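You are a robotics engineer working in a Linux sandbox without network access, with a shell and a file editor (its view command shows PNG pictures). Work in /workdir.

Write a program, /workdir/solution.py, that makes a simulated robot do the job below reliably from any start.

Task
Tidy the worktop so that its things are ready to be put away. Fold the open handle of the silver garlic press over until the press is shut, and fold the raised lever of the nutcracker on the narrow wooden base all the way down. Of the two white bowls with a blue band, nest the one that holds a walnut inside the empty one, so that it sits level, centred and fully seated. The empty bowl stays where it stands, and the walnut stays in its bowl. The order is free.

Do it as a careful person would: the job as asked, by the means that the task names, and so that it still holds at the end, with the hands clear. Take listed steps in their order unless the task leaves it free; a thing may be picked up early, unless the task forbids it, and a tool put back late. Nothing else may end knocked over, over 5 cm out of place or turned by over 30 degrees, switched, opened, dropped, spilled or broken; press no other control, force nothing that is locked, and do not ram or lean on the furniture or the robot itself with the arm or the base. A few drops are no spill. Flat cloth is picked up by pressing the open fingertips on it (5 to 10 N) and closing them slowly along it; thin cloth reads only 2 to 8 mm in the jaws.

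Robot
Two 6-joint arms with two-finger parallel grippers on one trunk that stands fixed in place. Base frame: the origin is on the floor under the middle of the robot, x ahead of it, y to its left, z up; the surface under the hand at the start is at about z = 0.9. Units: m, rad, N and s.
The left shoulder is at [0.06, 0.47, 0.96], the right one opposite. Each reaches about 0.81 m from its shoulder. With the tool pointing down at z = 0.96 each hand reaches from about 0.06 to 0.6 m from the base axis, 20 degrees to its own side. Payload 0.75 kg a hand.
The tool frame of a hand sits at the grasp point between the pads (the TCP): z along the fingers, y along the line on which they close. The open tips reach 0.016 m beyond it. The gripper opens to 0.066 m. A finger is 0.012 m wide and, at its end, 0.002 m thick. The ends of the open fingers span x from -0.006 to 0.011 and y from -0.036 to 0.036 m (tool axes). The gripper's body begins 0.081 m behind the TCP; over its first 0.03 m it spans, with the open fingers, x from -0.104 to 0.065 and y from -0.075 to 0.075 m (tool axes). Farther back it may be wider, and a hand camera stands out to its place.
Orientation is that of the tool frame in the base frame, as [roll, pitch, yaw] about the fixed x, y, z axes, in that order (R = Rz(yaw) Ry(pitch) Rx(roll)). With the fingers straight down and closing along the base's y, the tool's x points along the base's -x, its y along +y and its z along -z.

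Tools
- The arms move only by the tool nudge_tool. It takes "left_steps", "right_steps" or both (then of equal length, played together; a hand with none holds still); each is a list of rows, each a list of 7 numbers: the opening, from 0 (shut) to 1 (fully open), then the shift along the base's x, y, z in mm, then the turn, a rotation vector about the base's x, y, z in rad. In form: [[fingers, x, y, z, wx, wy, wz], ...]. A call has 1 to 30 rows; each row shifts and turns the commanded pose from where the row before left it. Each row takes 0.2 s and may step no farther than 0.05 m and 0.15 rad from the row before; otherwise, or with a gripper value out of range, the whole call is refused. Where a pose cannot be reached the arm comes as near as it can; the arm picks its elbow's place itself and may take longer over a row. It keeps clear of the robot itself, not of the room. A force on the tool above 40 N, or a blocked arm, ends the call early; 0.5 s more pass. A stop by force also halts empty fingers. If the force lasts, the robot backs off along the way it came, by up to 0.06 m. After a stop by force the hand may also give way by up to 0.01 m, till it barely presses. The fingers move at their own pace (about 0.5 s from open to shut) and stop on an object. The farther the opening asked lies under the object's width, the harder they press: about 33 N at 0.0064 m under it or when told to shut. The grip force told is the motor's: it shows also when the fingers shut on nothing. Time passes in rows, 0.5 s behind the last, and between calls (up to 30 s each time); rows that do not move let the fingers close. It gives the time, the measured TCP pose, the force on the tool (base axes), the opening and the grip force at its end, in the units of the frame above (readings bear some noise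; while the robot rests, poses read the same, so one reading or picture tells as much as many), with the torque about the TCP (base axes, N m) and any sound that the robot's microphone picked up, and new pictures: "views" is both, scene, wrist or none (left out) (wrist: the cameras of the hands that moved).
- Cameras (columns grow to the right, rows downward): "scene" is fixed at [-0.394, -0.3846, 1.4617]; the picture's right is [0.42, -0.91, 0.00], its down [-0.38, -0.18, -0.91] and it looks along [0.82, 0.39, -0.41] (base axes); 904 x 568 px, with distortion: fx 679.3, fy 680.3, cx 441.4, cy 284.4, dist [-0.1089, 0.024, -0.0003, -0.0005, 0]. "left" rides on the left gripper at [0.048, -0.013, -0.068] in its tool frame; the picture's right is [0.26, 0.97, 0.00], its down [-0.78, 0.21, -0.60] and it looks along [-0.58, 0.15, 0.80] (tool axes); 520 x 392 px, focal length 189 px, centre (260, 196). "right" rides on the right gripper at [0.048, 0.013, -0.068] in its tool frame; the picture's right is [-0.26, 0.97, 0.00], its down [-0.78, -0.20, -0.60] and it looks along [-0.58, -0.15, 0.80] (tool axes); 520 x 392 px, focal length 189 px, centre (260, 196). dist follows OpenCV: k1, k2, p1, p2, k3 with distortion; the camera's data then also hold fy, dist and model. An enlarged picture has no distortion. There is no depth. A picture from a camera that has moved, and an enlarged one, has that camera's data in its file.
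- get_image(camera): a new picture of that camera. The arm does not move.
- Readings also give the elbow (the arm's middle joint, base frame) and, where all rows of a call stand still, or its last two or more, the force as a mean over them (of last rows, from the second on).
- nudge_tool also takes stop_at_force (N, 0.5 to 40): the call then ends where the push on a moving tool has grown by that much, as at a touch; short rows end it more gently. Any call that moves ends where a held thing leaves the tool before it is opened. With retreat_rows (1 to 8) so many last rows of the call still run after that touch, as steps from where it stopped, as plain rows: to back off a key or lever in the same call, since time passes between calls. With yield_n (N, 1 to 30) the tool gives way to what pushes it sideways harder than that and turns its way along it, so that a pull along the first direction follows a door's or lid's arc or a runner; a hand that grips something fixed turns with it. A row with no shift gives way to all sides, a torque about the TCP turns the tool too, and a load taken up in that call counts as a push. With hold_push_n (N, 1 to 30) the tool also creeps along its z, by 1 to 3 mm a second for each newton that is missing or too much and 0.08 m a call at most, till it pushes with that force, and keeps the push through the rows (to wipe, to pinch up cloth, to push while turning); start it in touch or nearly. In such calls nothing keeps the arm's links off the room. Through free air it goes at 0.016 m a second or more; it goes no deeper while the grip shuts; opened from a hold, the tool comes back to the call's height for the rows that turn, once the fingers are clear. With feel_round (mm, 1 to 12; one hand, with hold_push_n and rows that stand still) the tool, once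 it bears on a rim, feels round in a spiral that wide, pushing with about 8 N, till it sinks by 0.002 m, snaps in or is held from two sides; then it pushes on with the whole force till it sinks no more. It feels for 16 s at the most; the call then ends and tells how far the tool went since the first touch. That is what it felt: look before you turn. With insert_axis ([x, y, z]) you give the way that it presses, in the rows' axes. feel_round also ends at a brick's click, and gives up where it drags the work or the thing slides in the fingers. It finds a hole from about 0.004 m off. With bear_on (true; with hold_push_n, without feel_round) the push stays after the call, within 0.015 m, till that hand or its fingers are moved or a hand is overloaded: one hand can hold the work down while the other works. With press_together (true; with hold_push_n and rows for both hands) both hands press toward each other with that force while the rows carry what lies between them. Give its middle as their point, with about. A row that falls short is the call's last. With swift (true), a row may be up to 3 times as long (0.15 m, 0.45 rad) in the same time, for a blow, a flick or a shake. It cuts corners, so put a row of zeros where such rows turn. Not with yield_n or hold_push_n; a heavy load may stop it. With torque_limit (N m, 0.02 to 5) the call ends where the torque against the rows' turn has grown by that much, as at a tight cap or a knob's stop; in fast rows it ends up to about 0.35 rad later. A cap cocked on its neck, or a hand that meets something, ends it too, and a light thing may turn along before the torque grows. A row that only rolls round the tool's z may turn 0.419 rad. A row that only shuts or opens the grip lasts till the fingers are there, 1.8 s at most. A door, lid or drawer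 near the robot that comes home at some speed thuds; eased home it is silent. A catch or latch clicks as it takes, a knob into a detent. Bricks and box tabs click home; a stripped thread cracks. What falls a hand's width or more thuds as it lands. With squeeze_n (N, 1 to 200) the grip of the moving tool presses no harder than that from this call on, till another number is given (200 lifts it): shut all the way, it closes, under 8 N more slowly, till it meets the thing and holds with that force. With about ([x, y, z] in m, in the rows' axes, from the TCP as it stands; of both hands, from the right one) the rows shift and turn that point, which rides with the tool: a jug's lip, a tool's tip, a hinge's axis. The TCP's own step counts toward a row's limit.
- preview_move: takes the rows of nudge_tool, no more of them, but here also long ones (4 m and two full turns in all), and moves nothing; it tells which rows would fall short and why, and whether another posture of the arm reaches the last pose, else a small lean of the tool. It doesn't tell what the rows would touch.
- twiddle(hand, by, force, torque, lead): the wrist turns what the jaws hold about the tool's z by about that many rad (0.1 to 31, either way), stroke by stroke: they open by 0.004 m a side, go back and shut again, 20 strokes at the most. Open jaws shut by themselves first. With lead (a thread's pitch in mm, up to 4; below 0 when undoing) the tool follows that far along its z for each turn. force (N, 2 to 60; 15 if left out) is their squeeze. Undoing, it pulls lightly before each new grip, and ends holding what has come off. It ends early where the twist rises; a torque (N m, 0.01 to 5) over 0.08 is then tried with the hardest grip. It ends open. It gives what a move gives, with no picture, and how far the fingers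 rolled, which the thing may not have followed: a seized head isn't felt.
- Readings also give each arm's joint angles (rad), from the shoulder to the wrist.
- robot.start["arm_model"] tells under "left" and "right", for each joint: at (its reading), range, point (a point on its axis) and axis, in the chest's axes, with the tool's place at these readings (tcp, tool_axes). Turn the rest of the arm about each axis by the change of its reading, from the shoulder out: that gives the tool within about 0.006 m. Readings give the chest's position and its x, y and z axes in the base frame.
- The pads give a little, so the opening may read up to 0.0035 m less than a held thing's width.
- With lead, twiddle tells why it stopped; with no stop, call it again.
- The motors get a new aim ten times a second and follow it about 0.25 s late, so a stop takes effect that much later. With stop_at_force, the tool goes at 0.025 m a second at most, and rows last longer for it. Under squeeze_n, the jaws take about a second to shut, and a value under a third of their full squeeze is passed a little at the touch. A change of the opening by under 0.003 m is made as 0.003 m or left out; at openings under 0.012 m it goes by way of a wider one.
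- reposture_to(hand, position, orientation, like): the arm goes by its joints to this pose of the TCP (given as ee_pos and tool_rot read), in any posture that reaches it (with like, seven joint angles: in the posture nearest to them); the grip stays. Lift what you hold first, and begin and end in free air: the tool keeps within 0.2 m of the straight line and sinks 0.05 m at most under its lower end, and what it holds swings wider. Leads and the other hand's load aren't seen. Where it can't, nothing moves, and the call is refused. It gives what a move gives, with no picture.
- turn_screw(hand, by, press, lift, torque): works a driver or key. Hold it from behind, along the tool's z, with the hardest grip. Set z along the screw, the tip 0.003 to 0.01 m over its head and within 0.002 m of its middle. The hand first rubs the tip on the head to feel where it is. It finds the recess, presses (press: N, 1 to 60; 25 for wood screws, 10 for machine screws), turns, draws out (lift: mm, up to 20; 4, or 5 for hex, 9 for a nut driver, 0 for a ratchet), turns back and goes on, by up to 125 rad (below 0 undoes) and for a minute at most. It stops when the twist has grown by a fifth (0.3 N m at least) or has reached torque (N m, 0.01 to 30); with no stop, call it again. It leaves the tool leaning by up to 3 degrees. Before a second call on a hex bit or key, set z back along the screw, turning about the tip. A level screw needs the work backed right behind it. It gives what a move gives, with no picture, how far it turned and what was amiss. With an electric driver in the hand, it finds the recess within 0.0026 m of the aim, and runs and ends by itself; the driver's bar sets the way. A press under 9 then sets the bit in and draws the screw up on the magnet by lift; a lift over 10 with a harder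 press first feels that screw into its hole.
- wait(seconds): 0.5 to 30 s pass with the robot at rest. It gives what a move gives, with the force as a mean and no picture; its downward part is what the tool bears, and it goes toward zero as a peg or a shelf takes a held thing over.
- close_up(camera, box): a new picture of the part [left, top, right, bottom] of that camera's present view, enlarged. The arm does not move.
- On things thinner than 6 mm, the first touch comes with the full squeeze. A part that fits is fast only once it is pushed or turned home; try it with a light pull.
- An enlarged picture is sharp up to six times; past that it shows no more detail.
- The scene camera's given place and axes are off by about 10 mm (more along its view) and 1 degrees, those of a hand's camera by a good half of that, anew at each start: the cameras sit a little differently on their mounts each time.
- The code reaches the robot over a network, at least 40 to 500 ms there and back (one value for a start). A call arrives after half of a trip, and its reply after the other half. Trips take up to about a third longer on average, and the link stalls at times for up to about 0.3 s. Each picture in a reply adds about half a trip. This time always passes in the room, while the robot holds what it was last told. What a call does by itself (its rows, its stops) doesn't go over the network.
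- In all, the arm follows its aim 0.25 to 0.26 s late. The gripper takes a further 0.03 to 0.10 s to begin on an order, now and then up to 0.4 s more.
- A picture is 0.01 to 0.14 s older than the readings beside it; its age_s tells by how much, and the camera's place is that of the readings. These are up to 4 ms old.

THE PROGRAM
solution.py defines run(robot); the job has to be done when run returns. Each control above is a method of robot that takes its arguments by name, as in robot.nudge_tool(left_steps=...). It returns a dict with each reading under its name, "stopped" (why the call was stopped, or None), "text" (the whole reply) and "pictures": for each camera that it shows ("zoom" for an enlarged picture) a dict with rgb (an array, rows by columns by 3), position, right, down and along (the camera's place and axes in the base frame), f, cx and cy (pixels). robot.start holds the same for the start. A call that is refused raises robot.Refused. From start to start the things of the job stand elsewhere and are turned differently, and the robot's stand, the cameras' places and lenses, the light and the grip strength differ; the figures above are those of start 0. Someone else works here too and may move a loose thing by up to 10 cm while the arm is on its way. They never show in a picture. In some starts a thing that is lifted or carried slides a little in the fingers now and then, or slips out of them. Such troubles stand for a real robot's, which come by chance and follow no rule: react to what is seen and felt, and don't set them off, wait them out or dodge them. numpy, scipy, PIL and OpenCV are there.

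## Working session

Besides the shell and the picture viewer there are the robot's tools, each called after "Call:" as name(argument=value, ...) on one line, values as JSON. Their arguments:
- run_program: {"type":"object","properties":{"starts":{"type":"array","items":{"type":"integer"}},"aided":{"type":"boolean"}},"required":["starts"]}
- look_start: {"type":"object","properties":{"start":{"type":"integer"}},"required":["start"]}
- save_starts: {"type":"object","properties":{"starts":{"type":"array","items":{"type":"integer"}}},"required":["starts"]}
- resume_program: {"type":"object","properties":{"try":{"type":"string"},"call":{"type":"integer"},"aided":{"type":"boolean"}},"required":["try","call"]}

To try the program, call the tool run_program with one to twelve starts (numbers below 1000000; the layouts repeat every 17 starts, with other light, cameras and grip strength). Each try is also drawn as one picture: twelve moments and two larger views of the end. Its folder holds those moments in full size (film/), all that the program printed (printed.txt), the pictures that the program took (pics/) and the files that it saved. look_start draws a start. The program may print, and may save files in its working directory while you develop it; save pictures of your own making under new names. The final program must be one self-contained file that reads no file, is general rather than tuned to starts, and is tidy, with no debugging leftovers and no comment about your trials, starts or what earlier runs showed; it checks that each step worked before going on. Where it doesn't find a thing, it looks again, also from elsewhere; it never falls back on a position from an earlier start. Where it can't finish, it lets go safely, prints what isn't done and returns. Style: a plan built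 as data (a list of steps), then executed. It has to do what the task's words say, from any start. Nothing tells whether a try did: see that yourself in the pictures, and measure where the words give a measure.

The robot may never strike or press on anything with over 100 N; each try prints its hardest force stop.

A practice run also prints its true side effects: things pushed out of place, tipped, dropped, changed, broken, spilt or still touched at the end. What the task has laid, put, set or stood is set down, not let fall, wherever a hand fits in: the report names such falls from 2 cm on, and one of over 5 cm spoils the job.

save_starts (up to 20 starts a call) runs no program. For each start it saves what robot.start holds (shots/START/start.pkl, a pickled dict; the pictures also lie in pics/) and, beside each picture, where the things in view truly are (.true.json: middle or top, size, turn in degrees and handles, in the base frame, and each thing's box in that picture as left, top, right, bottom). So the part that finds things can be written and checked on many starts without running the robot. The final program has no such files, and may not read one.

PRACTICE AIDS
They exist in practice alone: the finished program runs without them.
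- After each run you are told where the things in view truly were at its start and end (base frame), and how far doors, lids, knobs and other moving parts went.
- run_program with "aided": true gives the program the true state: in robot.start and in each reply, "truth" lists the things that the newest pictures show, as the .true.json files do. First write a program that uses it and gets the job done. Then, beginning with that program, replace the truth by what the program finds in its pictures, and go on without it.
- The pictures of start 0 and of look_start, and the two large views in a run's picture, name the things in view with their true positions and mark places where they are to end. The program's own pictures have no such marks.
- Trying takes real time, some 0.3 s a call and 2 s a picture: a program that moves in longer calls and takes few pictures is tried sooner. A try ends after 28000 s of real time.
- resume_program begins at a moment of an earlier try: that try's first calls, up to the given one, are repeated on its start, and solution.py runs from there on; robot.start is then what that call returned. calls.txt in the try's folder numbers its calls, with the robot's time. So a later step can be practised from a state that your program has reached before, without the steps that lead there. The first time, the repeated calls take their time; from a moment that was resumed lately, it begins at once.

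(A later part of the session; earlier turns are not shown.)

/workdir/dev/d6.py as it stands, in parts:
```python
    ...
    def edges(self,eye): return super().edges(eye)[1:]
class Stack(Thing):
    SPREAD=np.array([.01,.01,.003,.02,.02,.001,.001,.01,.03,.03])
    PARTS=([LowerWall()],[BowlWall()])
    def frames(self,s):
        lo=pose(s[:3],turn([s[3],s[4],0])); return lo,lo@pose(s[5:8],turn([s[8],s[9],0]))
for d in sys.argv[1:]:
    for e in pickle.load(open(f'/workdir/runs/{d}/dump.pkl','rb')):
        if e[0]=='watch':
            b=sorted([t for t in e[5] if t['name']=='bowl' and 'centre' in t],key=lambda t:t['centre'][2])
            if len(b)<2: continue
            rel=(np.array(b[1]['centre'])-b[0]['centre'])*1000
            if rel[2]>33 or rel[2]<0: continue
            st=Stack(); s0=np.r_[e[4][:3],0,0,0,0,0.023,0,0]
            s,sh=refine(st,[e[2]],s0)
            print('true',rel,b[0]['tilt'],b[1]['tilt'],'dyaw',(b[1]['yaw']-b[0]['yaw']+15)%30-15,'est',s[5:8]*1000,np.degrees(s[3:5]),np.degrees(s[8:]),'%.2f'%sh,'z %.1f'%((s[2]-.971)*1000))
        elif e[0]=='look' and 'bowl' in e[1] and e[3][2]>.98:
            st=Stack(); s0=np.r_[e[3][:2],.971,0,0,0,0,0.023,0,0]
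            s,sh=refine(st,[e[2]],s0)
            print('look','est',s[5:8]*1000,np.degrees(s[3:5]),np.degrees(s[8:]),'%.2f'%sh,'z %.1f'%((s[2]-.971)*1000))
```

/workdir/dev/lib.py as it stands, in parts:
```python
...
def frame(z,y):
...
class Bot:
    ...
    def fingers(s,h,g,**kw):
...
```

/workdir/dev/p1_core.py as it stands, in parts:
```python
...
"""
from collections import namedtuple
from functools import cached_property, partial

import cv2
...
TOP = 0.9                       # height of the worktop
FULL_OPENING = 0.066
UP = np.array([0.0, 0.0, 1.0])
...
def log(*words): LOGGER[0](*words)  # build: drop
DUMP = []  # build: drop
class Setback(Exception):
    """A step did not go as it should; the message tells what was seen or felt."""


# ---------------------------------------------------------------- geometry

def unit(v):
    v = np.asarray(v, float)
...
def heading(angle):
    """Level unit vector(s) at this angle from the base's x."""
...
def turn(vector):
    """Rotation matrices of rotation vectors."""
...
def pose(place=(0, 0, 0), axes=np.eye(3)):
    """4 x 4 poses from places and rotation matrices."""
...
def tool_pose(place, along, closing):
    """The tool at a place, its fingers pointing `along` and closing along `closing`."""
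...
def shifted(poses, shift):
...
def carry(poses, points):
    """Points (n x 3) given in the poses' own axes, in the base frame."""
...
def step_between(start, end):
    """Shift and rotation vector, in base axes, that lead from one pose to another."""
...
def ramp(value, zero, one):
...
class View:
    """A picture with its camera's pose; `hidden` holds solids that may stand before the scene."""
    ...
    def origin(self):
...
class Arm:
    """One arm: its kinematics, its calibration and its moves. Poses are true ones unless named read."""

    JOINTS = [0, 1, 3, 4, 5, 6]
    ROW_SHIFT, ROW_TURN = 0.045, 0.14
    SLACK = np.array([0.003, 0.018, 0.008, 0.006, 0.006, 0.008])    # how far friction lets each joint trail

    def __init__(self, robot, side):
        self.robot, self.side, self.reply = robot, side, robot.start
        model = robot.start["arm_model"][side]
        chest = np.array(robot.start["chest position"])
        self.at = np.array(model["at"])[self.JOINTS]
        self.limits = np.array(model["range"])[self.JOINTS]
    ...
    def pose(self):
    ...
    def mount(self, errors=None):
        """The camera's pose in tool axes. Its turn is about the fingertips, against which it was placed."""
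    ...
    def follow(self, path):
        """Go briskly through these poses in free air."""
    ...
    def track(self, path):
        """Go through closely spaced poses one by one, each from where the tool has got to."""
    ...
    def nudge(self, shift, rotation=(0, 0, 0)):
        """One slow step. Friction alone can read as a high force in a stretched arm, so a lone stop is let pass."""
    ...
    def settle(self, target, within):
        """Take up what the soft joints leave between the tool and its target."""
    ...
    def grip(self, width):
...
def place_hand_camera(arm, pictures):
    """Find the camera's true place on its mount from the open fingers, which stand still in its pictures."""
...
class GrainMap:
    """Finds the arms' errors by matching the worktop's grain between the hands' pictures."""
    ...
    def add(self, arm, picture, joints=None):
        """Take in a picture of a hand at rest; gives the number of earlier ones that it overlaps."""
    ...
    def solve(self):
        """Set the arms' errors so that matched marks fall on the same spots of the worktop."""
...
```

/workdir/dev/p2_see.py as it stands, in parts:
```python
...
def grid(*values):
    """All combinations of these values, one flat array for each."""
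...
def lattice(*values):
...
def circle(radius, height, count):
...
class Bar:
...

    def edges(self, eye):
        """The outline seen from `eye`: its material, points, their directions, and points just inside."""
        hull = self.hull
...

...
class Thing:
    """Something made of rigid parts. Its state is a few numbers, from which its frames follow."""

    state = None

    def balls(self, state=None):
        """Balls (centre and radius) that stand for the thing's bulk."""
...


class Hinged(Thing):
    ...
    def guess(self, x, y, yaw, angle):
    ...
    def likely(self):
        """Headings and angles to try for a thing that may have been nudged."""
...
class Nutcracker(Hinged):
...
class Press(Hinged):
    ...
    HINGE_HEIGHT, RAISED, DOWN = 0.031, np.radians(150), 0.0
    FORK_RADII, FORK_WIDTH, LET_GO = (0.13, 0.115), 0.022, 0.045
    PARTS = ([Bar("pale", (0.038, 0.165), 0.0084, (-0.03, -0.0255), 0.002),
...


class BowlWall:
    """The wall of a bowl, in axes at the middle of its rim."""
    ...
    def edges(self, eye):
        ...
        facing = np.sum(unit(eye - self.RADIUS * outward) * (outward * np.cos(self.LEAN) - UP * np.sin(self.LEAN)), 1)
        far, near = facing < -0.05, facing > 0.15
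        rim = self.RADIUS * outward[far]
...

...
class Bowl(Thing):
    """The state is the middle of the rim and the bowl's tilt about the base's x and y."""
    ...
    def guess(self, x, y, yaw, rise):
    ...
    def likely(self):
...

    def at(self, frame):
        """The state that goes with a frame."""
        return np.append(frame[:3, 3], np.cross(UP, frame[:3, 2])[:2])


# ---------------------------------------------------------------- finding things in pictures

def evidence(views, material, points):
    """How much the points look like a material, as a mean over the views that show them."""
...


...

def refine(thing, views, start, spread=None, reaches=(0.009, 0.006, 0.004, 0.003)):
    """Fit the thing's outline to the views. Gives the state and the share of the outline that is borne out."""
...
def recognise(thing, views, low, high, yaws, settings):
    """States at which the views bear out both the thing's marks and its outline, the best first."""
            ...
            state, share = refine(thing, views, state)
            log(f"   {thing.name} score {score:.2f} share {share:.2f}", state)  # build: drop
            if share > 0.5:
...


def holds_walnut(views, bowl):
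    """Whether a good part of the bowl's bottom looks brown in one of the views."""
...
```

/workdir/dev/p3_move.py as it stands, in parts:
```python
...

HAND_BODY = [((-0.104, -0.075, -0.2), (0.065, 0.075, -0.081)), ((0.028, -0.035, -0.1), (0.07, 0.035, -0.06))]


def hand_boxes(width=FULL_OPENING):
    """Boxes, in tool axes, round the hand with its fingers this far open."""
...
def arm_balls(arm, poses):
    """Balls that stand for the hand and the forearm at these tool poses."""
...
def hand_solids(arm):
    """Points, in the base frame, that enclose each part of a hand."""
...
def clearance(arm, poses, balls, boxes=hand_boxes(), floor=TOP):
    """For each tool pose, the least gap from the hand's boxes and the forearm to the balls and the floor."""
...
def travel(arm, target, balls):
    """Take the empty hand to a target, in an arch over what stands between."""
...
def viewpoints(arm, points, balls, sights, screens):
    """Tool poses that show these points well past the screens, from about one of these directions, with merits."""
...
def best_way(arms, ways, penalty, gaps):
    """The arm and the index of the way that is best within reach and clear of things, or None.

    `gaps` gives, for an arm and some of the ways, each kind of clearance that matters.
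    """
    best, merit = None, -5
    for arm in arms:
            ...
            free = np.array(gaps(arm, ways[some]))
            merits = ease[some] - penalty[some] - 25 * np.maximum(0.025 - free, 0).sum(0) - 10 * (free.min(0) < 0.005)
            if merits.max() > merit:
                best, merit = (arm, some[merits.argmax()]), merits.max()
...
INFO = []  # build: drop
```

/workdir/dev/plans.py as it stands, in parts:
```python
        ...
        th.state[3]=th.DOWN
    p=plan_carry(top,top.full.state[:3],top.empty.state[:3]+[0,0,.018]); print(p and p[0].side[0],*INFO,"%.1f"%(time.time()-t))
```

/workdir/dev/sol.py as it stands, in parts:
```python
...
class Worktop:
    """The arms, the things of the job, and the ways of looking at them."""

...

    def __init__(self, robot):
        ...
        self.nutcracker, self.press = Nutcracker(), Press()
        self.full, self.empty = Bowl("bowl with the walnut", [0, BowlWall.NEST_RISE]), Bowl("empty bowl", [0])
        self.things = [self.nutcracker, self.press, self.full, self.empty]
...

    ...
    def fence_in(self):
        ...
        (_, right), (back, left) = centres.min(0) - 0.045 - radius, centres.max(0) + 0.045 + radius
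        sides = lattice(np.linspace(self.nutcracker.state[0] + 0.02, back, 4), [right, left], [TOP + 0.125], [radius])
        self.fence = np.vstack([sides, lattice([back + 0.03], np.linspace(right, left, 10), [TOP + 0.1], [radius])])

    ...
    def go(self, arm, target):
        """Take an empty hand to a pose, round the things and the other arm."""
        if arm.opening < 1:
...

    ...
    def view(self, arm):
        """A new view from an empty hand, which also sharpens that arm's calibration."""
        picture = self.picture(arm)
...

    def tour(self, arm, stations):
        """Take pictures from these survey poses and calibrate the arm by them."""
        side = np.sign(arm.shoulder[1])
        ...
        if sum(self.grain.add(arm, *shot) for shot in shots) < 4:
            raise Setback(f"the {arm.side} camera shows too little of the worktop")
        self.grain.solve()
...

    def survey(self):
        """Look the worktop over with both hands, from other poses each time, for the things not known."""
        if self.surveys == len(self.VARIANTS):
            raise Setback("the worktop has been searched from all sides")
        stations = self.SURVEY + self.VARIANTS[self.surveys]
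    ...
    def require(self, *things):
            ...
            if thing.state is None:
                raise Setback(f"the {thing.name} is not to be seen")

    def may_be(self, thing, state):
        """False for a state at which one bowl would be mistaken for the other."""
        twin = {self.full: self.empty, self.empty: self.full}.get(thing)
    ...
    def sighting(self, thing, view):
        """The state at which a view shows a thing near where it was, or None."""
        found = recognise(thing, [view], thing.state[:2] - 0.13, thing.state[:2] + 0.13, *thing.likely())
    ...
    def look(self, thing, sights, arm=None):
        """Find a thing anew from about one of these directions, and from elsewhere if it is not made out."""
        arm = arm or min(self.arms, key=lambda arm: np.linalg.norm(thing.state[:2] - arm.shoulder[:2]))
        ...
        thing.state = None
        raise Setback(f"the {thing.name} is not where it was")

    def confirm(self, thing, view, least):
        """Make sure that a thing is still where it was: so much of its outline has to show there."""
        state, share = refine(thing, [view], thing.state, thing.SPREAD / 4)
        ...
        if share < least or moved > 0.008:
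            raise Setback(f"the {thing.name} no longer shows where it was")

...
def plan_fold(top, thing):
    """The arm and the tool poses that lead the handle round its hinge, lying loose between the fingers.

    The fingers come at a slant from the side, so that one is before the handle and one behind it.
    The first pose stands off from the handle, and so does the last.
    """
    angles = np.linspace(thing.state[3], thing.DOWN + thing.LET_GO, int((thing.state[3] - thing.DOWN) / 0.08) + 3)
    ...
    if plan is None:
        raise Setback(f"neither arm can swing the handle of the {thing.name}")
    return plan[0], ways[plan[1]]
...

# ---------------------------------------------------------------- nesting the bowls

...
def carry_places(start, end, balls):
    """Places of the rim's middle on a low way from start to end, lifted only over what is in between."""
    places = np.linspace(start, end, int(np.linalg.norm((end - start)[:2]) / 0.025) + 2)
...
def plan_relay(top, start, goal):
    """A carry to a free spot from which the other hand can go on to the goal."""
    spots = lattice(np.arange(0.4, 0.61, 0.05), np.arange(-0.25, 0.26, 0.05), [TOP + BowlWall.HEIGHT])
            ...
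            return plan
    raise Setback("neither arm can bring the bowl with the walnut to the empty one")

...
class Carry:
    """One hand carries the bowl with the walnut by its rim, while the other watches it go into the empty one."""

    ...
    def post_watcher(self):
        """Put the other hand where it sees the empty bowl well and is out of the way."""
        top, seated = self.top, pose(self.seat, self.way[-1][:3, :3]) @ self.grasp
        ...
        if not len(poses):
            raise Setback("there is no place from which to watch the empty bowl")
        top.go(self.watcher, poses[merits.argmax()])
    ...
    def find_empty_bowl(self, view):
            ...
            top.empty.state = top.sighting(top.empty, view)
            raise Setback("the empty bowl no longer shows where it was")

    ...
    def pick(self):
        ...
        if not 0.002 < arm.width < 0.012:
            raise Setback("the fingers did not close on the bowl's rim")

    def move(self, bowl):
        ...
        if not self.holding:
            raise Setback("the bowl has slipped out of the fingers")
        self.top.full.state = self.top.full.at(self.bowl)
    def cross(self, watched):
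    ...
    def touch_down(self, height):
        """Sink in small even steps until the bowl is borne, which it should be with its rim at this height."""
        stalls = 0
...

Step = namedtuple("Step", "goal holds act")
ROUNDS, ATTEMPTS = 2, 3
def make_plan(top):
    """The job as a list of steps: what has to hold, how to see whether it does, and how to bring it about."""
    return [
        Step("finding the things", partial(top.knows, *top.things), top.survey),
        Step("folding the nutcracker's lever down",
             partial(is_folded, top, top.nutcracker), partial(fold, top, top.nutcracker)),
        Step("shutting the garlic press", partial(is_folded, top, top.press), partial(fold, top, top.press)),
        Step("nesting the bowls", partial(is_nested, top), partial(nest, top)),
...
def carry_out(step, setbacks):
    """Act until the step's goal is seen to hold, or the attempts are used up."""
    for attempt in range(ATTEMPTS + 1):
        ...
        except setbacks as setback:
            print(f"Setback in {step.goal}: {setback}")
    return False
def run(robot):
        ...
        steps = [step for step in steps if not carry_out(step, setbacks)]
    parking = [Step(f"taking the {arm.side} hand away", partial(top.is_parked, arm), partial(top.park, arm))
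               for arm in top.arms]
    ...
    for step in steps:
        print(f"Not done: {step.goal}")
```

```bash
cd /workdir && cp dev/p4_job.py dev/old2_p4.py && python3 - <<'EOF'
s=open('dev/p1_core.py').read()
s=s.replace("[0.003, 0.018, 0.008, 0.006, 0.006, 0.008]","[0.003, 0.02, 0.008, 0.006, 0.006, 0.008]")
s=s.replace('''    """A step did not go as it should; the message tells what was seen or felt."""
''','''    """A step did not go as it should; the message tells what was seen or felt."""


class Impasse(Setback):
    """A step cannot be done as things stand now."""
''')
open('dev/p1_core.py','w').write(s)

s=open('dev/p2_see.py').read()
s=s.replace('''    state = None

    def balls''','''    state = view = None

    def balls''')
s=s.replace('''    """Something made of rigid parts. Its state is a few numbers, from which its frames follow."""''',
'''    """Something made of rigid parts. Its state is a few numbers, from which its frames follow.

    `view` is the latest close look at it.
    """''')
s=s.replace("(0.13, 0.115), 0.022, 0.045","(0.13, 0.115, 0.145), 0.022, 0.045")
s=s.replace('''    def edges(self, eye):
        outward = circle(1, 0, 72)''','''    def __init__(self, covered=False):
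        self.covered = covered

    def edges(self, eye):
        outward = circle(1, 0, 108)''')
s=s.replace("far, near = facing < -0.05, facing > 0.15","far, near = (facing < -0.05) & (not self.covered), facing > 0.15")
s=s.replace('''

# ---------------------------------------------------------------- finding things in pictures''','''

class Stack(Thing):
    """One bowl centred in the other. The state is the middle of the lower rim, the upper one's rise and its tilt."""

    SPREAD = np.array([0.01, 0.01, 0.003, 0.01, 0.03, 0.03])
    PARTS = ([BowlWall(covered=True)], [BowlWall()])

    def frames(self, state):
        return pose(state[:3]), pose(state[:3] + state[3] * UP, turn([state[4], state[5], 0]))

    @staticmethod
    def rise_at(twist):
        """The walls are slightly fluted: one bowl rides high in the other when turned by this angle from its fit."""
        return BowlWall.NEST_RISE + 0.011 * np.abs(np.sin(6 * twist))


# ---------------------------------------------------------------- finding things in pictures''')
open('dev/p2_see.py','w').write(s)

s=open('dev/p3_move.py').read()
s=s.replace('''    `gaps` gives, for an arm and some of the ways, each kind of clearance that matters.
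''','''    `gaps` gives, for an arm and some of the ways, each kind of clearance that matters.
    The last kind is to the fence, which may be grazed where there is no other way.
''')
s=s.replace('''            merits = ease[some] - penalty[some] - 25 * np.maximum(0.025 - free, 0).sum(0) - 10 * (free.min(0) < 0.005)
''','''            tight = 25 * np.maximum(0.025 - free, 0).sum(0) + 100 * np.maximum(0.008 - free[:-1], 0).sum(0)
            barred = (free[:-1].min(0) < 0) | (free[-1] < -0.03)
            merits = ease[some] - penalty[some] - tight - 10 * barred
''')
open('dev/p3_move.py','w').write(s)
EOF
cat > dev/p4_job.py <<'EOF'
from p3_move import *  # build: drop


# ---------------------------------------------------------------- the worktop as the robot knows it

class Worktop:
    """The arms, the things of the job, and the ways of looking at them."""

    # Poses near the robot from which each hand surveys the worktop: x, y to its own side, z,
    # then the turn toward the middle and the forward tilt in degrees.
    SURVEY = [(0.32, 0.36, 1.15, 25, 15), (0.33, 0.24, 1.11, 65, 5), (0.37, 0.2, 1.15, 45, 35),
              (0.39, 0.12, 1.16, 0, 35), (0.35, 0.18, 1.13, -20, 5)]
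    VARIANTS = np.array([(0, 0, 0, 0, 0), (0.02, -0.05, 0.04, -15, 5), (-0.02, 0.04, 0.02, 15, -5),
                         (0, -0.08, 0.07, 0, 0)])
    AREA = (0.15, -0.6), (0.85, 0.6)

    def __init__(self, robot):
        self.robot = robot
        self.arms = [Arm(robot, "left"), Arm(robot, "right")]
        self.grain = GrainMap(self.arms)
        self.nutcracker, self.press = Nutcracker(), Press()
        self.full, self.empty = Bowl("bowl with the walnut", [0, BowlWall.NEST_RISE]), Bowl("empty bowl", [0])
        self.things = [self.nutcracker, self.press, self.full, self.empty]
        self.fence, self.spots = np.zeros((0, 4)), np.zeros((0, 3))
        self.surveys = 0

    # room to move

    def balls(self, *left_out):
        return np.vstack([np.zeros((0, 4))] + [thing.balls() for thing in self.things
                                               if thing.state is not None and thing not in left_out])

    def obstacles(self):
        return np.vstack([self.balls(), self.fence])

    def fence_in(self):
        """Mark off the field that the job's things span.

        Other things stand behind it and beside its far part, so a fence of balls keeps the hands from there.
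        """
        centres, radius = self.balls()[:, :2], 0.12
        low, high = centres.min(0), centres.max(0)
        (_, right), (back, left) = low - 0.045 - radius, high + 0.045 + radius
        sides = lattice(np.linspace(back - 0.17, back, 4), [right, left], [TOP + 0.125], [radius])
        self.fence = np.vstack([sides, lattice([back + 0.03], np.linspace(right, left, 10), [TOP + 0.1], [radius])])
        self.spots = lattice(*(np.arange(a + 0.065, b - 0.065, 0.04) for a, b in zip(low, high)),
                             [TOP + BowlWall.HEIGHT])

    def free_spots(self, *near):
        """Places in the field where the bowl with the walnut can stand, the nearest to these points first."""
        balls = self.balls(self.full)
        room = np.linalg.norm(self.spots[:, None, :2] - balls[:, :2], axis=-1) - balls[:, 3]
        spots = self.spots[np.all(room > BowlWall.RADIUS + 0.02, 1)]
        return spots[np.argsort(sum(np.sum((spots - point) ** 2, 1) for point in near))]

    def other(self, arm):
        return self.arms[1 - self.arms.index(arm)]

    def go(self, arm, target):
        """Take an empty hand to a pose, round the things and the other arm."""
        if arm.opening < 1:
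            arm.grip(FULL_OPENING)
        other = self.other(arm)
        travel(arm, target, np.vstack([self.obstacles(), arm_balls(other, other.pose)]))

    def is_parked(self, arm):
        return np.linalg.norm(arm.pose[:3, 3] - arm.home[:3, 3]) < 0.06

    def park(self, arm):
        if not self.is_parked(arm):
            self.go(arm, arm.home)

    # looking

    def picture(self, arm):
        return self.robot.get_image(camera=arm.side)["pictures"][arm.side]

    def view(self, arm):
        """A new view from an empty hand, which also sharpens that arm's calibration."""
        picture = self.picture(arm)
        self.grain.add(arm, picture)
        self.grain.solve()
        return arm.view(picture)

    def tour(self, arm, stations):
        """Take pictures from these survey poses and calibrate the arm by them."""
        side = np.sign(arm.shoulder[1])
        self.park(self.other(arm))
        self.park(arm)
        shots = [(self.picture(arm), arm.joints)]
        for x, y, z, inward, tilt in stations:
            axes = turn(-side * np.radians(inward) * UP) @ turn([0, -np.radians(tilt), 0]) @ np.diag([-1, 1, -1])
            self.go(arm, pose([x, side * y, z], axes))
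            shots.append((self.picture(arm), arm.joints))
        if arm.placed_mount is arm.stated_mount:
            place_hand_camera(arm, [picture for picture, _ in shots])
        if sum(self.grain.add(arm, *shot) for shot in shots) < 4:
            raise Setback(f"the {arm.side} camera shows too little of the worktop")
        self.grain.solve()
        return [(arm, *shot) for shot in shots]

    def survey(self):
        """Look the worktop over with both hands, from other poses each time, for the things not known."""
        if self.surveys == len(self.VARIANTS):
            raise Impasse("the worktop has been searched from all sides")
        stations = self.SURVEY + self.VARIANTS[self.surveys]
        self.surveys += 1
        shots = [shot for arm in self.arms for shot in self.tour(arm, stations)]
        views = [arm.view(picture, joints) for arm, picture, joints in shots]
        for thing in (self.nutcracker, self.press):
            if not self.knows(thing):
                angles = np.linspace(thing.RAISED, thing.DOWN, 1 if self.surveys == 1 else 6)
                thing.state = next(iter(recognise(thing, views, *self.AREA, thing.YAWS, angles)), None)
        if not self.knows(self.full, self.empty):
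            self.tell_bowls(recognise(self.full, views, *self.AREA, *self.full.likely()), views)
        if len(self.balls()):
            self.fence_in()

    def tell_bowls(self, bowls, views):
        """Of the bowls found, one holds the walnut; one that stands raised is in the other."""
        for state in bowls:
            if Bowl.is_raised(state):
                self.full.state, self.empty.state = state, self.empty.guess(*state[:2], 0, 0)
                return
        self.full.state = next((state for state in bowls if holds_walnut(views, state)), None)
        if self.knows(self.full):
            self.empty.state = next((state for state in bowls if self.may_be(self.empty, state)), None)

    def knows(self, *things):
        return all(thing.state is not None for thing in things)

    def require(self, *things):
        if not self.knows(*things):
            self.survey()
        for thing in things:
            if thing.state is None:
                raise Setback(f"the {thing.name} is not to be seen")

    def may_be(self, thing, state):
        """False for a state at which one bowl would be mistaken for the other."""
        twin = {self.full: self.empty, self.empty: self.full}.get(thing)
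        if twin is None or twin.state is None or np.linalg.norm(state[:2] - twin.state[:2]) > 0.06:
            return True
        return Bowl.is_raised(state if thing is self.full else twin.state)

    def sighting(self, thing, view):
        """The state at which a view shows a thing near where it was, or None."""
        found = recognise(thing, [view], thing.state[:2] - 0.13, thing.state[:2] + 0.13, *thing.likely())
        return next((state for state in found if self.may_be(thing, state)), None)

    def look(self, thing, sights):
        """Find a thing anew from about one of these directions, and from elsewhere if it is not made out."""
        arm = min(self.arms, key=lambda arm: np.linalg.norm(thing.state[:2] - arm.shoulder[:2]))
        self.park(self.other(arm))
        poses, merits = viewpoints(arm, thing.balls()[:, :3], self.obstacles(), sights, self.balls(thing, self.empty))
        for _ in range(min(3, len(poses))):
            if thing.view is not None:
                merits -= np.linalg.norm((poses @ arm.mount())[:, :3, 3] - thing.view.origin, axis=1) < 0.05
            self.go(arm, poses[merits.argmax()])
            thing.view = self.view(arm)
            DUMP.append(("look", thing.name, thing.view, thing.state, TRUTH[0]))  # build: drop
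            state = self.sighting(thing, thing.view)
            if state is not None:
                thing.state = state
                return
        self.park(arm)
        thing.state = None
        raise Setback(f"the {thing.name} is not where it was")

    def confirm(self, thing, view, least):
        """Make sure that a thing is still where it was: so much of its outline has to show there."""
        DUMP.append(("confirm", thing.name, view, thing.state, least, TRUTH[0]))  # build: drop
        state, share = refine(thing, [view], thing.state, thing.SPREAD / 4)
        moved = np.linalg.norm(thing.balls(state) - thing.balls(), axis=1).mean()
        log("confirm", thing.name, f"share {share:.2f} moved {moved * 1000:.1f}")  # build: drop
        if share < least or moved > 0.008:
            thing.state = next(state for state in (self.sighting(thing, view), thing.state) if state is not None)
            raise Setback(f"the {thing.name} no longer shows where it was")


# ---------------------------------------------------------------- folding a handle

def plan_fold(top, thing):
    """The arm and the tool poses that lead the handle round its hinge, lying loose between the fingers.

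    The fingers come at a slant from the side, so that one is before the handle and one behind it.
    The first pose stands off from the handle, and so does the last.
    """
    angles = np.linspace(thing.state[3], thing.DOWN + thing.LET_GO, int((thing.state[3] - thing.DOWN) / 0.08) + 3)
    shares = np.linspace(0, 1, len(angles))
    handles = np.array([thing.frames([*thing.state[:3], angle])[1] for angle in angles])
    first, last, side, radius, sense = (values[:, None] for values in grid(
        np.radians(np.arange(0, 171, 10)), np.radians(np.arange(40, 141, 10)), np.radians([-50, -40, 40, 50]),
        thing.FORK_RADII, [1, -1]))
    slants = first + (last - first) * shares - angles
    along = -np.stack(np.broadcast_arrays(np.cos(side) * np.cos(slants), np.sin(side),
                                          np.cos(side) * np.sin(slants)), -1)
    depths = np.interp(angles - thing.DOWN, [0.1, 0.35], [-0.003, 0.008])[:, None]
    ways = handles @ tool_pose(radius[..., None] * [1, 0, 0] + depths * along, along,
                               sense[..., None] * np.cross([1, 0, 0], along))
    ways = np.concatenate([ways[:, :1] @ pose([0, 0, -0.07]), ways, ways[:, -1:] @ pose([0, 0, -0.06])], 1)
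    penalty = (0.15 * np.abs(slants[:, -1] - slants[:, 0]) + 0.5 * np.abs(slants[:, -1] - 1.5)
               + 10 * (np.abs(slants).max(1) > 2) - 0.5 * np.abs(side[:, 0])
               + 0.2 * (radius == thing.FORK_RADII) @ np.arange(len(thing.FORK_RADII)))
    steps = np.linspace(0, len(angles) - 1, 7).astype(int)

    def gaps(arm, some):
        own = [clearance(arm, some[:, k + 1], thing.balls([*thing.state[:3], angles[k]]), HAND_BODY) for k in steps]
        return [np.min(own, 0)] + [clearance(arm, some[:, [0, *steps + 1, -1]], balls, hand_boxes(0.03), 0).min(1)
                                   for balls in (top.balls(thing), top.fence)]

    plan = best_way(top.arms, ways, penalty, gaps)
    if plan is None:
        raise Impasse(f"neither arm can swing the handle of the {thing.name}")
    return plan[0], ways[plan[1]]


def is_folded(top, thing):
    top.require(thing)
    across = heading(thing.state[2] + np.pi / 2)
    top.look(thing, [across - 0.8 * UP, -across - 0.8 * UP])
    log("angle", thing.name, np.degrees(thing.state[3]))  # build: drop
    return thing.state[3] < thing.DOWN + np.radians(4.5)


def fold(top, thing):
    arm, way = plan_fold(top, thing)
    log(arm.side, way[1][:3, 2], way[-2][:3, 2], INFO)  # build: drop
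    top.park(top.other(arm))
    top.go(arm, way[0])
    arm.settle(way[0], 0.004)
    top.confirm(thing, top.view(arm), 0.35)
    arm.grip(thing.FORK_WIDTH + 0.02 * ramp(thing.state[3] - thing.DOWN, 0.1, 0.3))
    try:
        arm.track([way[1] @ pose([0, 0, -distance]) for distance in (0.05, 0.03, 0.015, 0)])
        arm.settle(way[1], 0.002)
        top.confirm(thing, arm.view(top.picture(arm)), 0.2)
        arm.grip(thing.FORK_WIDTH)
        arm.track(way[2:-1])
        thing.state[3] = thing.DOWN
    finally:
        arm.track([arm.pose @ pose([0, 0, -distance]) for distance in (0.01, 0.025, 0.06)])


# ---------------------------------------------------------------- nesting the bowls

def rim_grasps(depth):
    """Tool poses, in a bowl's axes, that pinch its rim this deep, and how awkward each is.

    The fingers slant along the rim, with the camera on the low side.
    """
    azimuth, slant = grid(np.radians(np.arange(0, 360, 10)),
                          np.radians([-60, -50, -40, -30, -15, 15, 30, 40, 50, 60]))
    outward = heading(azimuth)
    normal = outward * np.cos(BowlWall.LEAN) - UP * np.sin(BowlWall.LEAN)
    down = -UP * np.cos(BowlWall.LEAN) - outward * np.sin(BowlWall.LEAN)
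    along = down * np.cos(slant)[:, None] + np.cross(UP, outward) * np.sin(slant)[:, None]
    pinch = 0.068 * outward + down * (depth - 0.003 * np.abs(np.sin(slant)))[:, None]
    return tool_pose(pinch - 0.008 * along, along, -np.sign(slant)[:, None] * normal), 0.6 * slant ** 2


def carry_places(start, end, balls):
    """Places of the rim's middle on a low way from start to end, lifted only over what is in between."""
    places = np.linspace(start, end, int(np.linalg.norm((end - start)[:2]) / 0.025) + 2)
    places[:, 2] = TOP + BowlWall.HEIGHT + 0.02
    wall = BowlWall().balls()
    for place in places:
        while np.any(np.linalg.norm((place + wall[:, :3])[:, None] - balls[:, :3], axis=-1)
                     - wall[:, 3:] - balls[:, 3] < 0.016):
            place[2] += 0.005
    apart = np.linalg.norm(places[:, None, :2] - places[:, :2], axis=-1)
    places[:, 2] = (places[:, 2] - 0.8 * apart).max(1)
    return places


def plan_carry(top, start, goal, arms, grasps, awkward):
    """The best of these arms and grasps, and the bowl's poses on the way to above the goal; or None."""
    places = carry_places(start, goal, top.balls(top.full))
    choice, swing = grid(np.arange(len(grasps)), np.radians(np.arange(-90, 91, 15)))
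    shares = np.concatenate([[0, 0], np.linspace(0, 1, len(places)), [1, 1]])
    bowls = pose(np.vstack([start + 0.06 * UP, start, places, goal, goal + 0.05 * UP]),
                 turn(np.outer(swing, shares)[..., None] * UP))
    penalty = awkward[choice] + 0.02 * np.abs(swing) / (np.linalg.norm(goal - start) / 2 + 0.01)
    kinds = [(top.balls(top.full, top.empty), hand_boxes(0.035)), (top.balls(top.full), HAND_BODY),
             (top.fence, hand_boxes(0.035))]
    plan = best_way(arms, bowls @ grasps[choice, None], penalty,
                    lambda arm, some: [clearance(arm, some, *kind).min(1) for kind in kinds])
    if plan: INFO.append(np.r_[choice[plan[1]], np.degrees(swing[plan[1]])])  # build: drop
    return plan and (plan[0], grasps[choice[plan[1]]], bowls[plan[1], 2:-2])


def plan_pick(top, start, goal):
    """A carry with any grasp. Over the other bowl's rim the grasp is a shallow one."""
    return plan_carry(top, start, goal, top.arms, *rim_grasps(0.004 if Bowl.is_raised(start) else 0.007))


def plan_relay(top, start, goal):
    """A carry to a free spot from which the other hand can go on to the goal."""
    for spot in top.free_spots(start, goal)[:12]:
        plan = plan_pick(top, spot, goal) and plan_pick(top, start, spot)
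        if plan:
            return plan
    raise Impasse("neither arm can bring the bowl with the walnut to the empty one")


def see_stack(top, view):
    """The rise of the one bowl in the other, and its tilt. Both bowls' states are set by it."""
    full, empty = top.full.state, top.empty.state
    start = np.array([*full[:2], empty[2], np.clip(full[2] - empty[2], 0.019, 0.028), *full[3:]])
    state, share = refine(Stack(), [view], start)
    log("stack", state[:3], f"rise {state[3] * 1000:.1f} share {share:.2f}", np.degrees(state[4:]))  # build: drop
    if share < 0.65:
        raise Setback("the one bowl does not show centred in the other")
    empty[:2] = state[:2]
    full[:] = [*state[:2], empty[2] + state[3], *state[4:]]
    return state[3], np.linalg.norm(state[4:])


class Carry:
    """One hand carries the bowl with the walnut by its rim, while the other watches it go into the empty one."""

    def __init__(self, top, arm, grasp, way):
        self.top, self.arm, self.grasp, self.way = top, arm, grasp, way
        self.watcher = top.other(arm)
        self.origin = top.full.frames(top.full.state)[0]
        self.borne = True

    @property
    def holding(self):
        return self.arm.opening == 0 and self.arm.width > 0.002

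    @property
    def bowl(self):
        return self.arm.pose @ np.linalg.inv(self.grasp)

    @property
    def seat(self):
        return self.top.empty.state[:3] + BowlWall.NEST_RISE * UP

    # the watching hand

    def post_watcher(self):
        """Put the other hand where it sees the empty bowl well and is out of the way."""
        top, seated = self.top, pose(self.seat, self.way[-1][:3, :3]) @ self.grasp
        swept = arm_balls(self.arm, np.array([self.arm.pose, *self.way[::-2] @ self.grasp, seated]))
        points = np.vstack([circle(BowlWall.RADIUS, rise, 12) + self.seat for rise in (-0.035, 0, 0.07)])
        screens = np.vstack([arm_balls(self.arm, seated), top.balls(top.full, top.empty)])
        poses, merits = viewpoints(self.watcher, points, np.vstack([top.obstacles(), swept]), ALL_ROUND, screens)
        if not len(poses):
            raise Impasse("there is no place from which to watch the empty bowl")
        top.go(self.watcher, poses[merits.argmax()])
        self.see_empty_bowl(top.view(self.watcher))

    def watcher_view(self):
        view = self.watcher.view(self.top.picture(self.watcher), hidden=hand_solids(self.arm))
        DUMP.append(("watch", self.top.full.name, view, self.top.full.at(self.bowl), self.top.empty.state.copy(), TRUTH[0]))  # build: drop
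        return view

    def see_empty_bowl(self, view):
        """Place the empty bowl by what shows of it past the other."""
        top = self.top
        wall = carry(top.full.frames(top.full.state)[0], BowlWall.HULL)
        if np.linalg.norm((top.full.state - top.empty.state)[:2]) < BowlWall.RADIUS:
            wall = wall[wall[:, 2] > top.empty.state[2]]
        view = View(view.picture, view.camera, [*view.hidden, wall])
        state, share = refine(top.empty, [view], top.empty.state, [0.005, 0.005, 0.0003, 0.001, 0.001])
        log("   empty", state[:3], f"{share:.2f} rel", (top.full.state - state)[:3] * 1000, np.degrees(top.full.state[3:]))  # build: drop
        if share < 0.5:
            top.empty.state = top.sighting(top.empty, view)
            raise Setback("the empty bowl no longer shows where it was")
        top.empty.state[:2] = state[:2]

    def see_held_bowl(self, view):
        """Correct the grasp by where the bowl hangs. False if it is not made out."""
        full, expected = self.top.full, self.bowl
        state, share = refine(full, [view], full.at(expected))
        if share < 0.75:
            state, share = max((state, share), refine(full, [view], full.at(expected), 2 * full.SPREAD, FAR_REACHES),
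                               key=lambda fit: fit[1])
        log("watch", (state - full.at(expected))[:3] * 1000, f"{share:.2f} w {self.arm.width}")  # build: drop
        if share > 0.6:
            full.state = state
            tilt = np.cross(expected[:3, 2], full.frames(state)[0][:3, 2])
            self.grasp = np.linalg.inv(pose(state[:3], turn(tilt) @ expected[:3, :3])) @ self.arm.pose
        return share > 0.6

    def watch(self):
        view, apart = self.watcher_view(), np.linalg.norm((self.bowl[:3, 3] - self.seat)[:2])
        seen = apart < 0.13 and self.see_held_bowl(view)
        self.see_empty_bowl(view)
        if apart < 0.02 and not seen:
            raise Setback("the bowl does not show where the hand should hold it")

    # the carrying hand

    def approach(self):
        above = shifted(self.origin @ self.grasp, 0.06 * UP)
        self.top.park(self.watcher)
        self.top.go(self.arm, above)
        self.arm.settle(above, 0.004)

    def pick(self):
        top, arm, target = self.top, self.arm, self.origin @ self.grasp
        top.confirm(top.full, top.view(arm), 0.45)
        arm.grip(0.03)
        arm.track([shifted(target, height * UP) for height in (0.04, 0.025)])
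        top.confirm(top.full, arm.view(top.picture(arm)), 0.35)
        arm.track([shifted(target, height * UP) for height in (0.01, 0)])
        arm.settle(target, 0.002)
        arm.grip(0)
        log("width", arm.width)  # build: drop
        if not 0.002 < arm.width < 0.012:
            raise Setback("the fingers did not close on the bowl's rim")
        for height in (0.008, 0.018):
            self.move(shifted(self.origin, height * UP))

    def move(self, bowl):
        self.borne = False
        self.arm.track([bowl @ self.grasp])
        if not self.holding:
            raise Setback("the bowl has slipped out of the fingers")
        self.top.full.state = self.top.full.at(self.bowl)

    def touch_down(self, height):
        """Sink in small even steps until the bowl is borne, which it should be with its rim at this height."""
        stalls = 0
        for _ in range(14):
            before = self.bowl[2, 3]
            self.arm.nudge(-0.004 * UP)
            stalls = stalls + 1 if before - self.bowl[2, 3] < 0.0012 else 0
            if self.bowl[2, 3] < height - 0.003 or (stalls >= 2 and self.bowl[2, 3] < height + 0.014):
                break
        self.top.full.state, self.borne = self.top.full.at(self.bowl), True

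    def bring_to_seat(self):
        for bowl in self.way:
            self.move(bowl)
            self.watch()

    def lower_into_seat(self):
        """Lower the bowl. While it rides high, lift it, turn it to where the rises so far put its fit, and again."""
        axes = self.way[-1][:3, :3]
        twists = np.radians(np.arange(-30, 30.1, 0.5))
        ease = self.arm.ease(pose(self.seat, turn(np.outer(twists, UP)) @ axes) @ self.grasp)
        strain = 2 * np.abs(twists) - ease + 100 * (ease < 0)
        misfit, twist, heights = np.zeros(len(twists)), 0.0, (0.06, 0.045, 0.032, 0.022)
        for remaining in reversed(range(7)):
            for height in heights:
                self.move(pose(self.seat + height * UP, turn(twist * UP) @ axes))
                self.watch()
            self.touch_down(self.seat[2])
            rise, _ = see_stack(self.top, self.watcher_view())
            if rise < BowlWall.NEST_RISE + 0.0023 or not remaining:
                return
            reached = step_between(pose(axes=axes), self.bowl)[1][2]
            misfit = 0.6 * misfit + ((Stack.rise_at(twists - reached) - rise) / 0.001) ** 2
            twist, heights = twists[np.argmin(misfit + strain)], (0.024, 0.02)
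            log("twist", np.degrees([reached, twist]))  # build: drop
            self.move(shifted(self.bowl, 0.02 * UP))

    def stand(self, way):
        """Carry the bowl along a way and set it down on the worktop at its end."""
        spot = pose([*way[-1][:2, 3], TOP + BowlWall.HEIGHT], way[-1][:3, :3])
        for bowl in [*way, shifted(spot, 0.012 * UP)]:
            self.move(bowl)
        self.touch_down(spot[2, 3])

    def set_aside(self):
        """Stand the held bowl on a free spot near where it came from."""
        top, place = self.top, self.bowl[:3, 3]
        top.park(self.watcher)
        self.grasp = pose(axes=turn(step_between(pose(), self.bowl)[1][2] * UP)) @ self.grasp
        for spot in top.free_spots(self.origin[:3, 3])[:30]:
            plan = plan_carry(top, place, spot, [self.arm], self.grasp[None], np.zeros(1))
            if plan:
                return self.stand(plan[2])
        self.stand(pose(carry_places(place, self.origin[:3, 3], top.balls(top.full))))

    def let_go(self):
        """Set the bowl down if it still hangs, open a little, and draw the fingers up along its wall."""
        for _ in range(ATTEMPTS):
            if self.holding and not self.borne:
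                with suppress(Setback):
                    self.set_aside()
        self.arm.grip(max(self.arm.width, 0.015))
        outward = unit((self.arm.pose - self.bowl)[:3, 3] * [1, 1, 0])
        self.arm.track([shifted(self.arm.pose, height * (UP + 0.2 * outward)) for height in (0.01, 0.025, 0.05)])


def is_nested(top):
    """Whether the one bowl sits level and deep in the other, which also makes it centred."""
    top.require(top.full, top.empty)
    top.look(top.full, ALL_ROUND)
    if not 0.009 < top.full.state[2] - top.empty.state[2] < 0.033:
        return False
    rise, tilt = see_stack(top, top.full.view)
    return rise < BowlWall.NEST_RISE + 0.0035 and tilt < np.radians(4)


def nest(top):
    start, goal = top.full.state[:3], top.empty.state[:3] + BowlWall.NEST_RISE * UP
    direct = plan_pick(top, start, goal)
    job = Carry(top, *(direct or plan_relay(top, start, goal)))
    log(job.arm.side, INFO)  # build: drop
    job.approach()
    if direct:
        job.post_watcher()
    try:
        job.pick()
        if direct:
            job.bring_to_seat()
            job.lower_into_seat()
        else:
            job.stand(job.way)
    finally:
        job.let_go()


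def shows_walnut(top):
    top.require(top.full)
    return top.full.view is not None and holds_walnut([top.full.view], top.full.state)


# ---------------------------------------------------------------- the plan

Step = namedtuple("Step", "goal holds act")
ROUNDS, ATTEMPTS = 2, 4


def make_plan(top):
    """The job as a list of steps: what has to hold, how to see whether it does, and how to bring it about."""
    return [
        Step("finding the things", partial(top.knows, *top.things), top.survey),
        Step("folding the nutcracker's lever down",
             partial(is_folded, top, top.nutcracker), partial(fold, top, top.nutcracker)),
        Step("shutting the garlic press", partial(is_folded, top, top.press), partial(fold, top, top.press)),
        Step("nesting the bowls", partial(is_nested, top), partial(nest, top)),
        Step("seeing the walnut in its bowl", partial(shows_walnut, top), partial(top.look, top.full, [-UP])),
    ]


def carry_out(step, setbacks):
    """Act until the step's goal is seen to hold, or the attempts are used up."""
    for attempt in range(ATTEMPTS + 1):
        try:
            if step.holds():
                return True
            if attempt < ATTEMPTS:
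                step.act()
        except setbacks as setback:
            print(f"Setback in {step.goal}: {setback}")
            log("SETBACK", setback)  # build: drop
            if isinstance(setback, Impasse):
                break
    return False


def run(robot):
    top = Worktop(robot)
    setbacks = (Setback, robot.Refused)
    steps = make_plan(top)
    for _ in range(ROUNDS):
        steps = [step for step in steps if not carry_out(step, setbacks)]
    parking = [Step(f"taking the {arm.side} hand away", partial(top.is_parked, arm), partial(top.park, arm))
               for arm in top.arms]
    steps += [step for step in parking if not carry_out(step, setbacks)]
    for step in steps:
        print(f"Not done: {step.goal}")
TRUTH = [None]  # build: drop
EOF
python3 - <<'EOF'
s=open('/workdir/dev/p1_core.py').read()
s=s.replace("from collections import namedtuple\n","from collections import namedtuple\nfrom contextlib import suppress\n")
open('/workdir/dev/p1_core.py','w').write(s)
s=open('/workdir/dev/p2_see.py').read()
s=s.replace('''    def at(self, frame):
        """The state that goes with a frame."""''','''    @staticmethod
    def is_raised(state):
        return state[2] > TOP + BowlWall.HEIGHT + BowlWall.NEST_RISE / 2

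    def at(self, frame):
        """The state that goes with a frame."""''')
s=s.replace('''def evidence(views''','''NEAR_REACHES = (0.009, 0.006, 0.004, 0.003)
FAR_REACHES = (0.02, 0.014, *NEAR_REACHES)


def evidence(views''')
s=s.replace("spread=None, reaches=(0.009, 0.006, 0.004, 0.003))","spread=None, reaches=NEAR_REACHES)")
s=s.replace('''            log(f"   {thing.name} score {score:.2f} share {share:.2f}", state)  # build: drop''','''            if share > 0.4: log(f"   {thing.name} score {score:.2f} share {share:.2f}", state)  # build: drop''')
open('/workdir/dev/p2_see.py','w').write(s)
s=open('/workdir/dev/p3_move.py').read()
s=s.replace('''((0.028, -0.035, -0.1), (0.07, 0.035, -0.06))]
''','''((0.028, -0.035, -0.1), (0.07, 0.035, -0.06))]
ALL_ROUND = heading(np.arange(0, 2 * np.pi, 0.2)) - 0.8 * UP        # lines of sight, from any side and aslant
''')
open('/workdir/dev/p3_move.py','w').write(s)
s=open('/workdir/dev/plans.py').read()
s=s.replace("plan_carry(top,top.full","plan_pick(top,top.full")
open('/workdir/dev/plans.py','w').write(s)
EOF
python3 dev/plans.py
```

```text
0 r [ 0.4  0.8 -0.5] [1.    0.026 0.029 0.036] mill 0.056 | l [ 0.8 -0.4 -0.5] [0.77  0.024 0.079 0.251]  | r [0.898 0.047 0.034 0.047] [218.  60.] 2.5
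1 r [ 0.8  0.6 -0. ] [ 0.952  0.024  0.025 -0.009] mill 0.049 | l [ 0.6 -0.5 -0.6] [0.59  0.034 0.089 0.147]  | r [0.735 0.039 0.033 0.047] [268.   0.] 2.2
2 r [ 0.7  0.6 -0.3] [1.    0.024 0.025 0.01 ] mill 0.047 | l [ 0.8 -0.4 -0.5] [0.836 0.024 0.079 0.194]  | r [0.605 0.033 0.023 0.033] [170. -15.] 2.3
3 r [ 0.6  0.6 -0.5] [1.    0.024 0.025 0.005] mill 0.035 | l [ 0.8 -0.4 -0.5] [1.    0.024 0.055 0.175]  | r [0.933 0.047 0.033 0.047] [248.  45.] 2.7
4 r [ 0.7  0.6 -0.3] [1.    0.024 0.025 0.002] mill 0.033 | l [ 0.8 -0.4 -0.5] [0.946 0.024 0.079 0.181]  | r [0.81  0.047 0.033 0.047] [171. -15.] 2.6
5 r [ 0.6  0.6 -0.5] [0.962 0.024 0.025 0.005] mill 0.018 | l [ 0.8 -0.3 -0.6] [1.    0.024 0.033 0.175]  | r [0.908 0.045 0.044 0.047] [277.   0.] 3.3
6 r [ 0.7  0.6 -0.3] [ 0.59   0.024  0.025 -0.002] mill 0.053 | l [ 0.8  0.3 -0.6] [0.94  0.022 0.022 0.179]  | l [1.    0.047 0.044 0.047] [82.  0.] 2.7
7 r [ 0.7  0.6 -0.3] [0.903 0.024 0.025 0.008] mill 0.033 | l [ 0.8 -0.3 -0.6] [0.932 0.024 0.076 0.19 ]  | l [0.871 0.033 0.023 0.033] [179.  30.] 2.7
8 r [ 0.6  0.6 -0.5] [0.934 0.024 0.025 0.005] mill 0.023 | l [ 0.8 -0.2 -0.6] [0.945 0.024 0.04  0.175]  | r [1.    0.047 0.044 0.047] [277.   0.] 2.5
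9 r [ 0.6  0.8 -0.3] [1.    0.026 0.029 0.029] mill 0.051 | l [ 0.8  0.2 -0.6] [0.643 0.022 0.03  0.242]  | l [0.795 0.033 0.024 0.033] [90.  0.] 2.6
10 r [ 0.8  0.6 -0. ] [ 0.948  0.024  0.025 -0.009] mill 0.053 | l [ 0.8 -0.5 -0.4] [0.667 0.02  0.009 0.167]  | r [0.847 0.047 0.044 0.047] [172.   0.] 2.5
11 r [ 0.6  0.6 -0.5] [1.    0.024 0.025 0.019] mill 0.030 | l [ 0.8 -0.4 -0.5] [1.    0.024 0.079 0.198]  | r [1.    0.041 0.033 0.047] [238.  30.] 2.4
12 r [ 0.6  0.6 -0.5] [0.929 0.024 0.025 0.005] mill 0.025 | l [ 0.8 -0.2 -0.6] [0.927 0.024 0.071 0.175]  | l [0.963 0.046 0.033 0.047] [61. 45.] 2.5
13 r [ 0.6  0.6 -0.5] [0.962 0.024 0.025 0.005] mill 0.016 | l [ 0.8 -0.3 -0.6] [1.    0.024 0.037 0.175]  | r [0.982 0.047 0.033 0.047] [258.  30.] 2.5
14 r [ 0.7  0.6 -0.4] [0.905 0.024 0.025 0.001] mill 0.079 | l [ 0.8 -0.3 -0.6] [1.    0.024 0.076 0.175]  | l [0.777 0.047 0.033 0.047] [178.  15.] 2.5
15 r [ 0.7  0.6 -0.3] [ 0.869  0.024  0.025 -0.002] mill 0.038 | l [ 0.8 -0.3 -0.6] [0.932 0.024 0.035 0.175]  | l [0.672 0.047 0.033 0.047] [61.  0.] 2.3
16 r [ 0.6  0.8 -0.3] [1.    0.026 0.029 0.051] mill 0.007 | l [ 0.8  0.2 -0.6] [0.742 0.022 0.03  0.266]  | l [0.486 0.033 0.024 0.033] [90.  0.] 2.3
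```

```bash
cd /workdir && python3 - <<'EOF'
s=open('/workdir/dev/p4_job.py').read()
s=s.replace('''        Other things stand behind it and beside its far part, so a fence of balls keeps the hands from there.
''','''        Other things stand behind it and, from the nutcracker's hinge on, beside it: a fence keeps the hands off.
''')
s=s.replace('''        sides = lattice(np.linspace(back - 0.17, back, 4), [right, left], [TOP + 0.125], [radius])''',
'''        sides = lattice(np.linspace(self.nutcracker.state[0] + 0.02, back, 4), [right, left], [TOP + 0.125], [radius])''')
s=s.replace('''        if len(self.balls()):
            self.fence_in()
''','''        if self.knows(self.nutcracker) and not self.all_found:
            self.fence_in()
            self.all_found = self.knows(*self.things)
''')
s=s.replace("        self.surveys = 0\n","        self.surveys, self.all_found = 0, False\n")
open('/workdir/dev/p4_job.py','w').write(s)
EOF
python3 dev/plans.py | cut -c1-75 | sed -n '1p;10p;17p'; cp dev/driver.py solution.py
```

```text
0 r [ 0.5  0.6 -0.6] [1.    0.024 0.025 0.013] mill 0.078 | l [ 0.8 -0.4 -0
9 r [ 0.6  0.6 -0.5] [0.932 0.024 0.025 0.009] mill 0.072 | l [ 0.8  0.2 -0
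16 r [ 0.7  0.6 -0.4] [0.967 0.024 0.025 0.006] mill 0.031 | l [ 0.8  0.2 -
```

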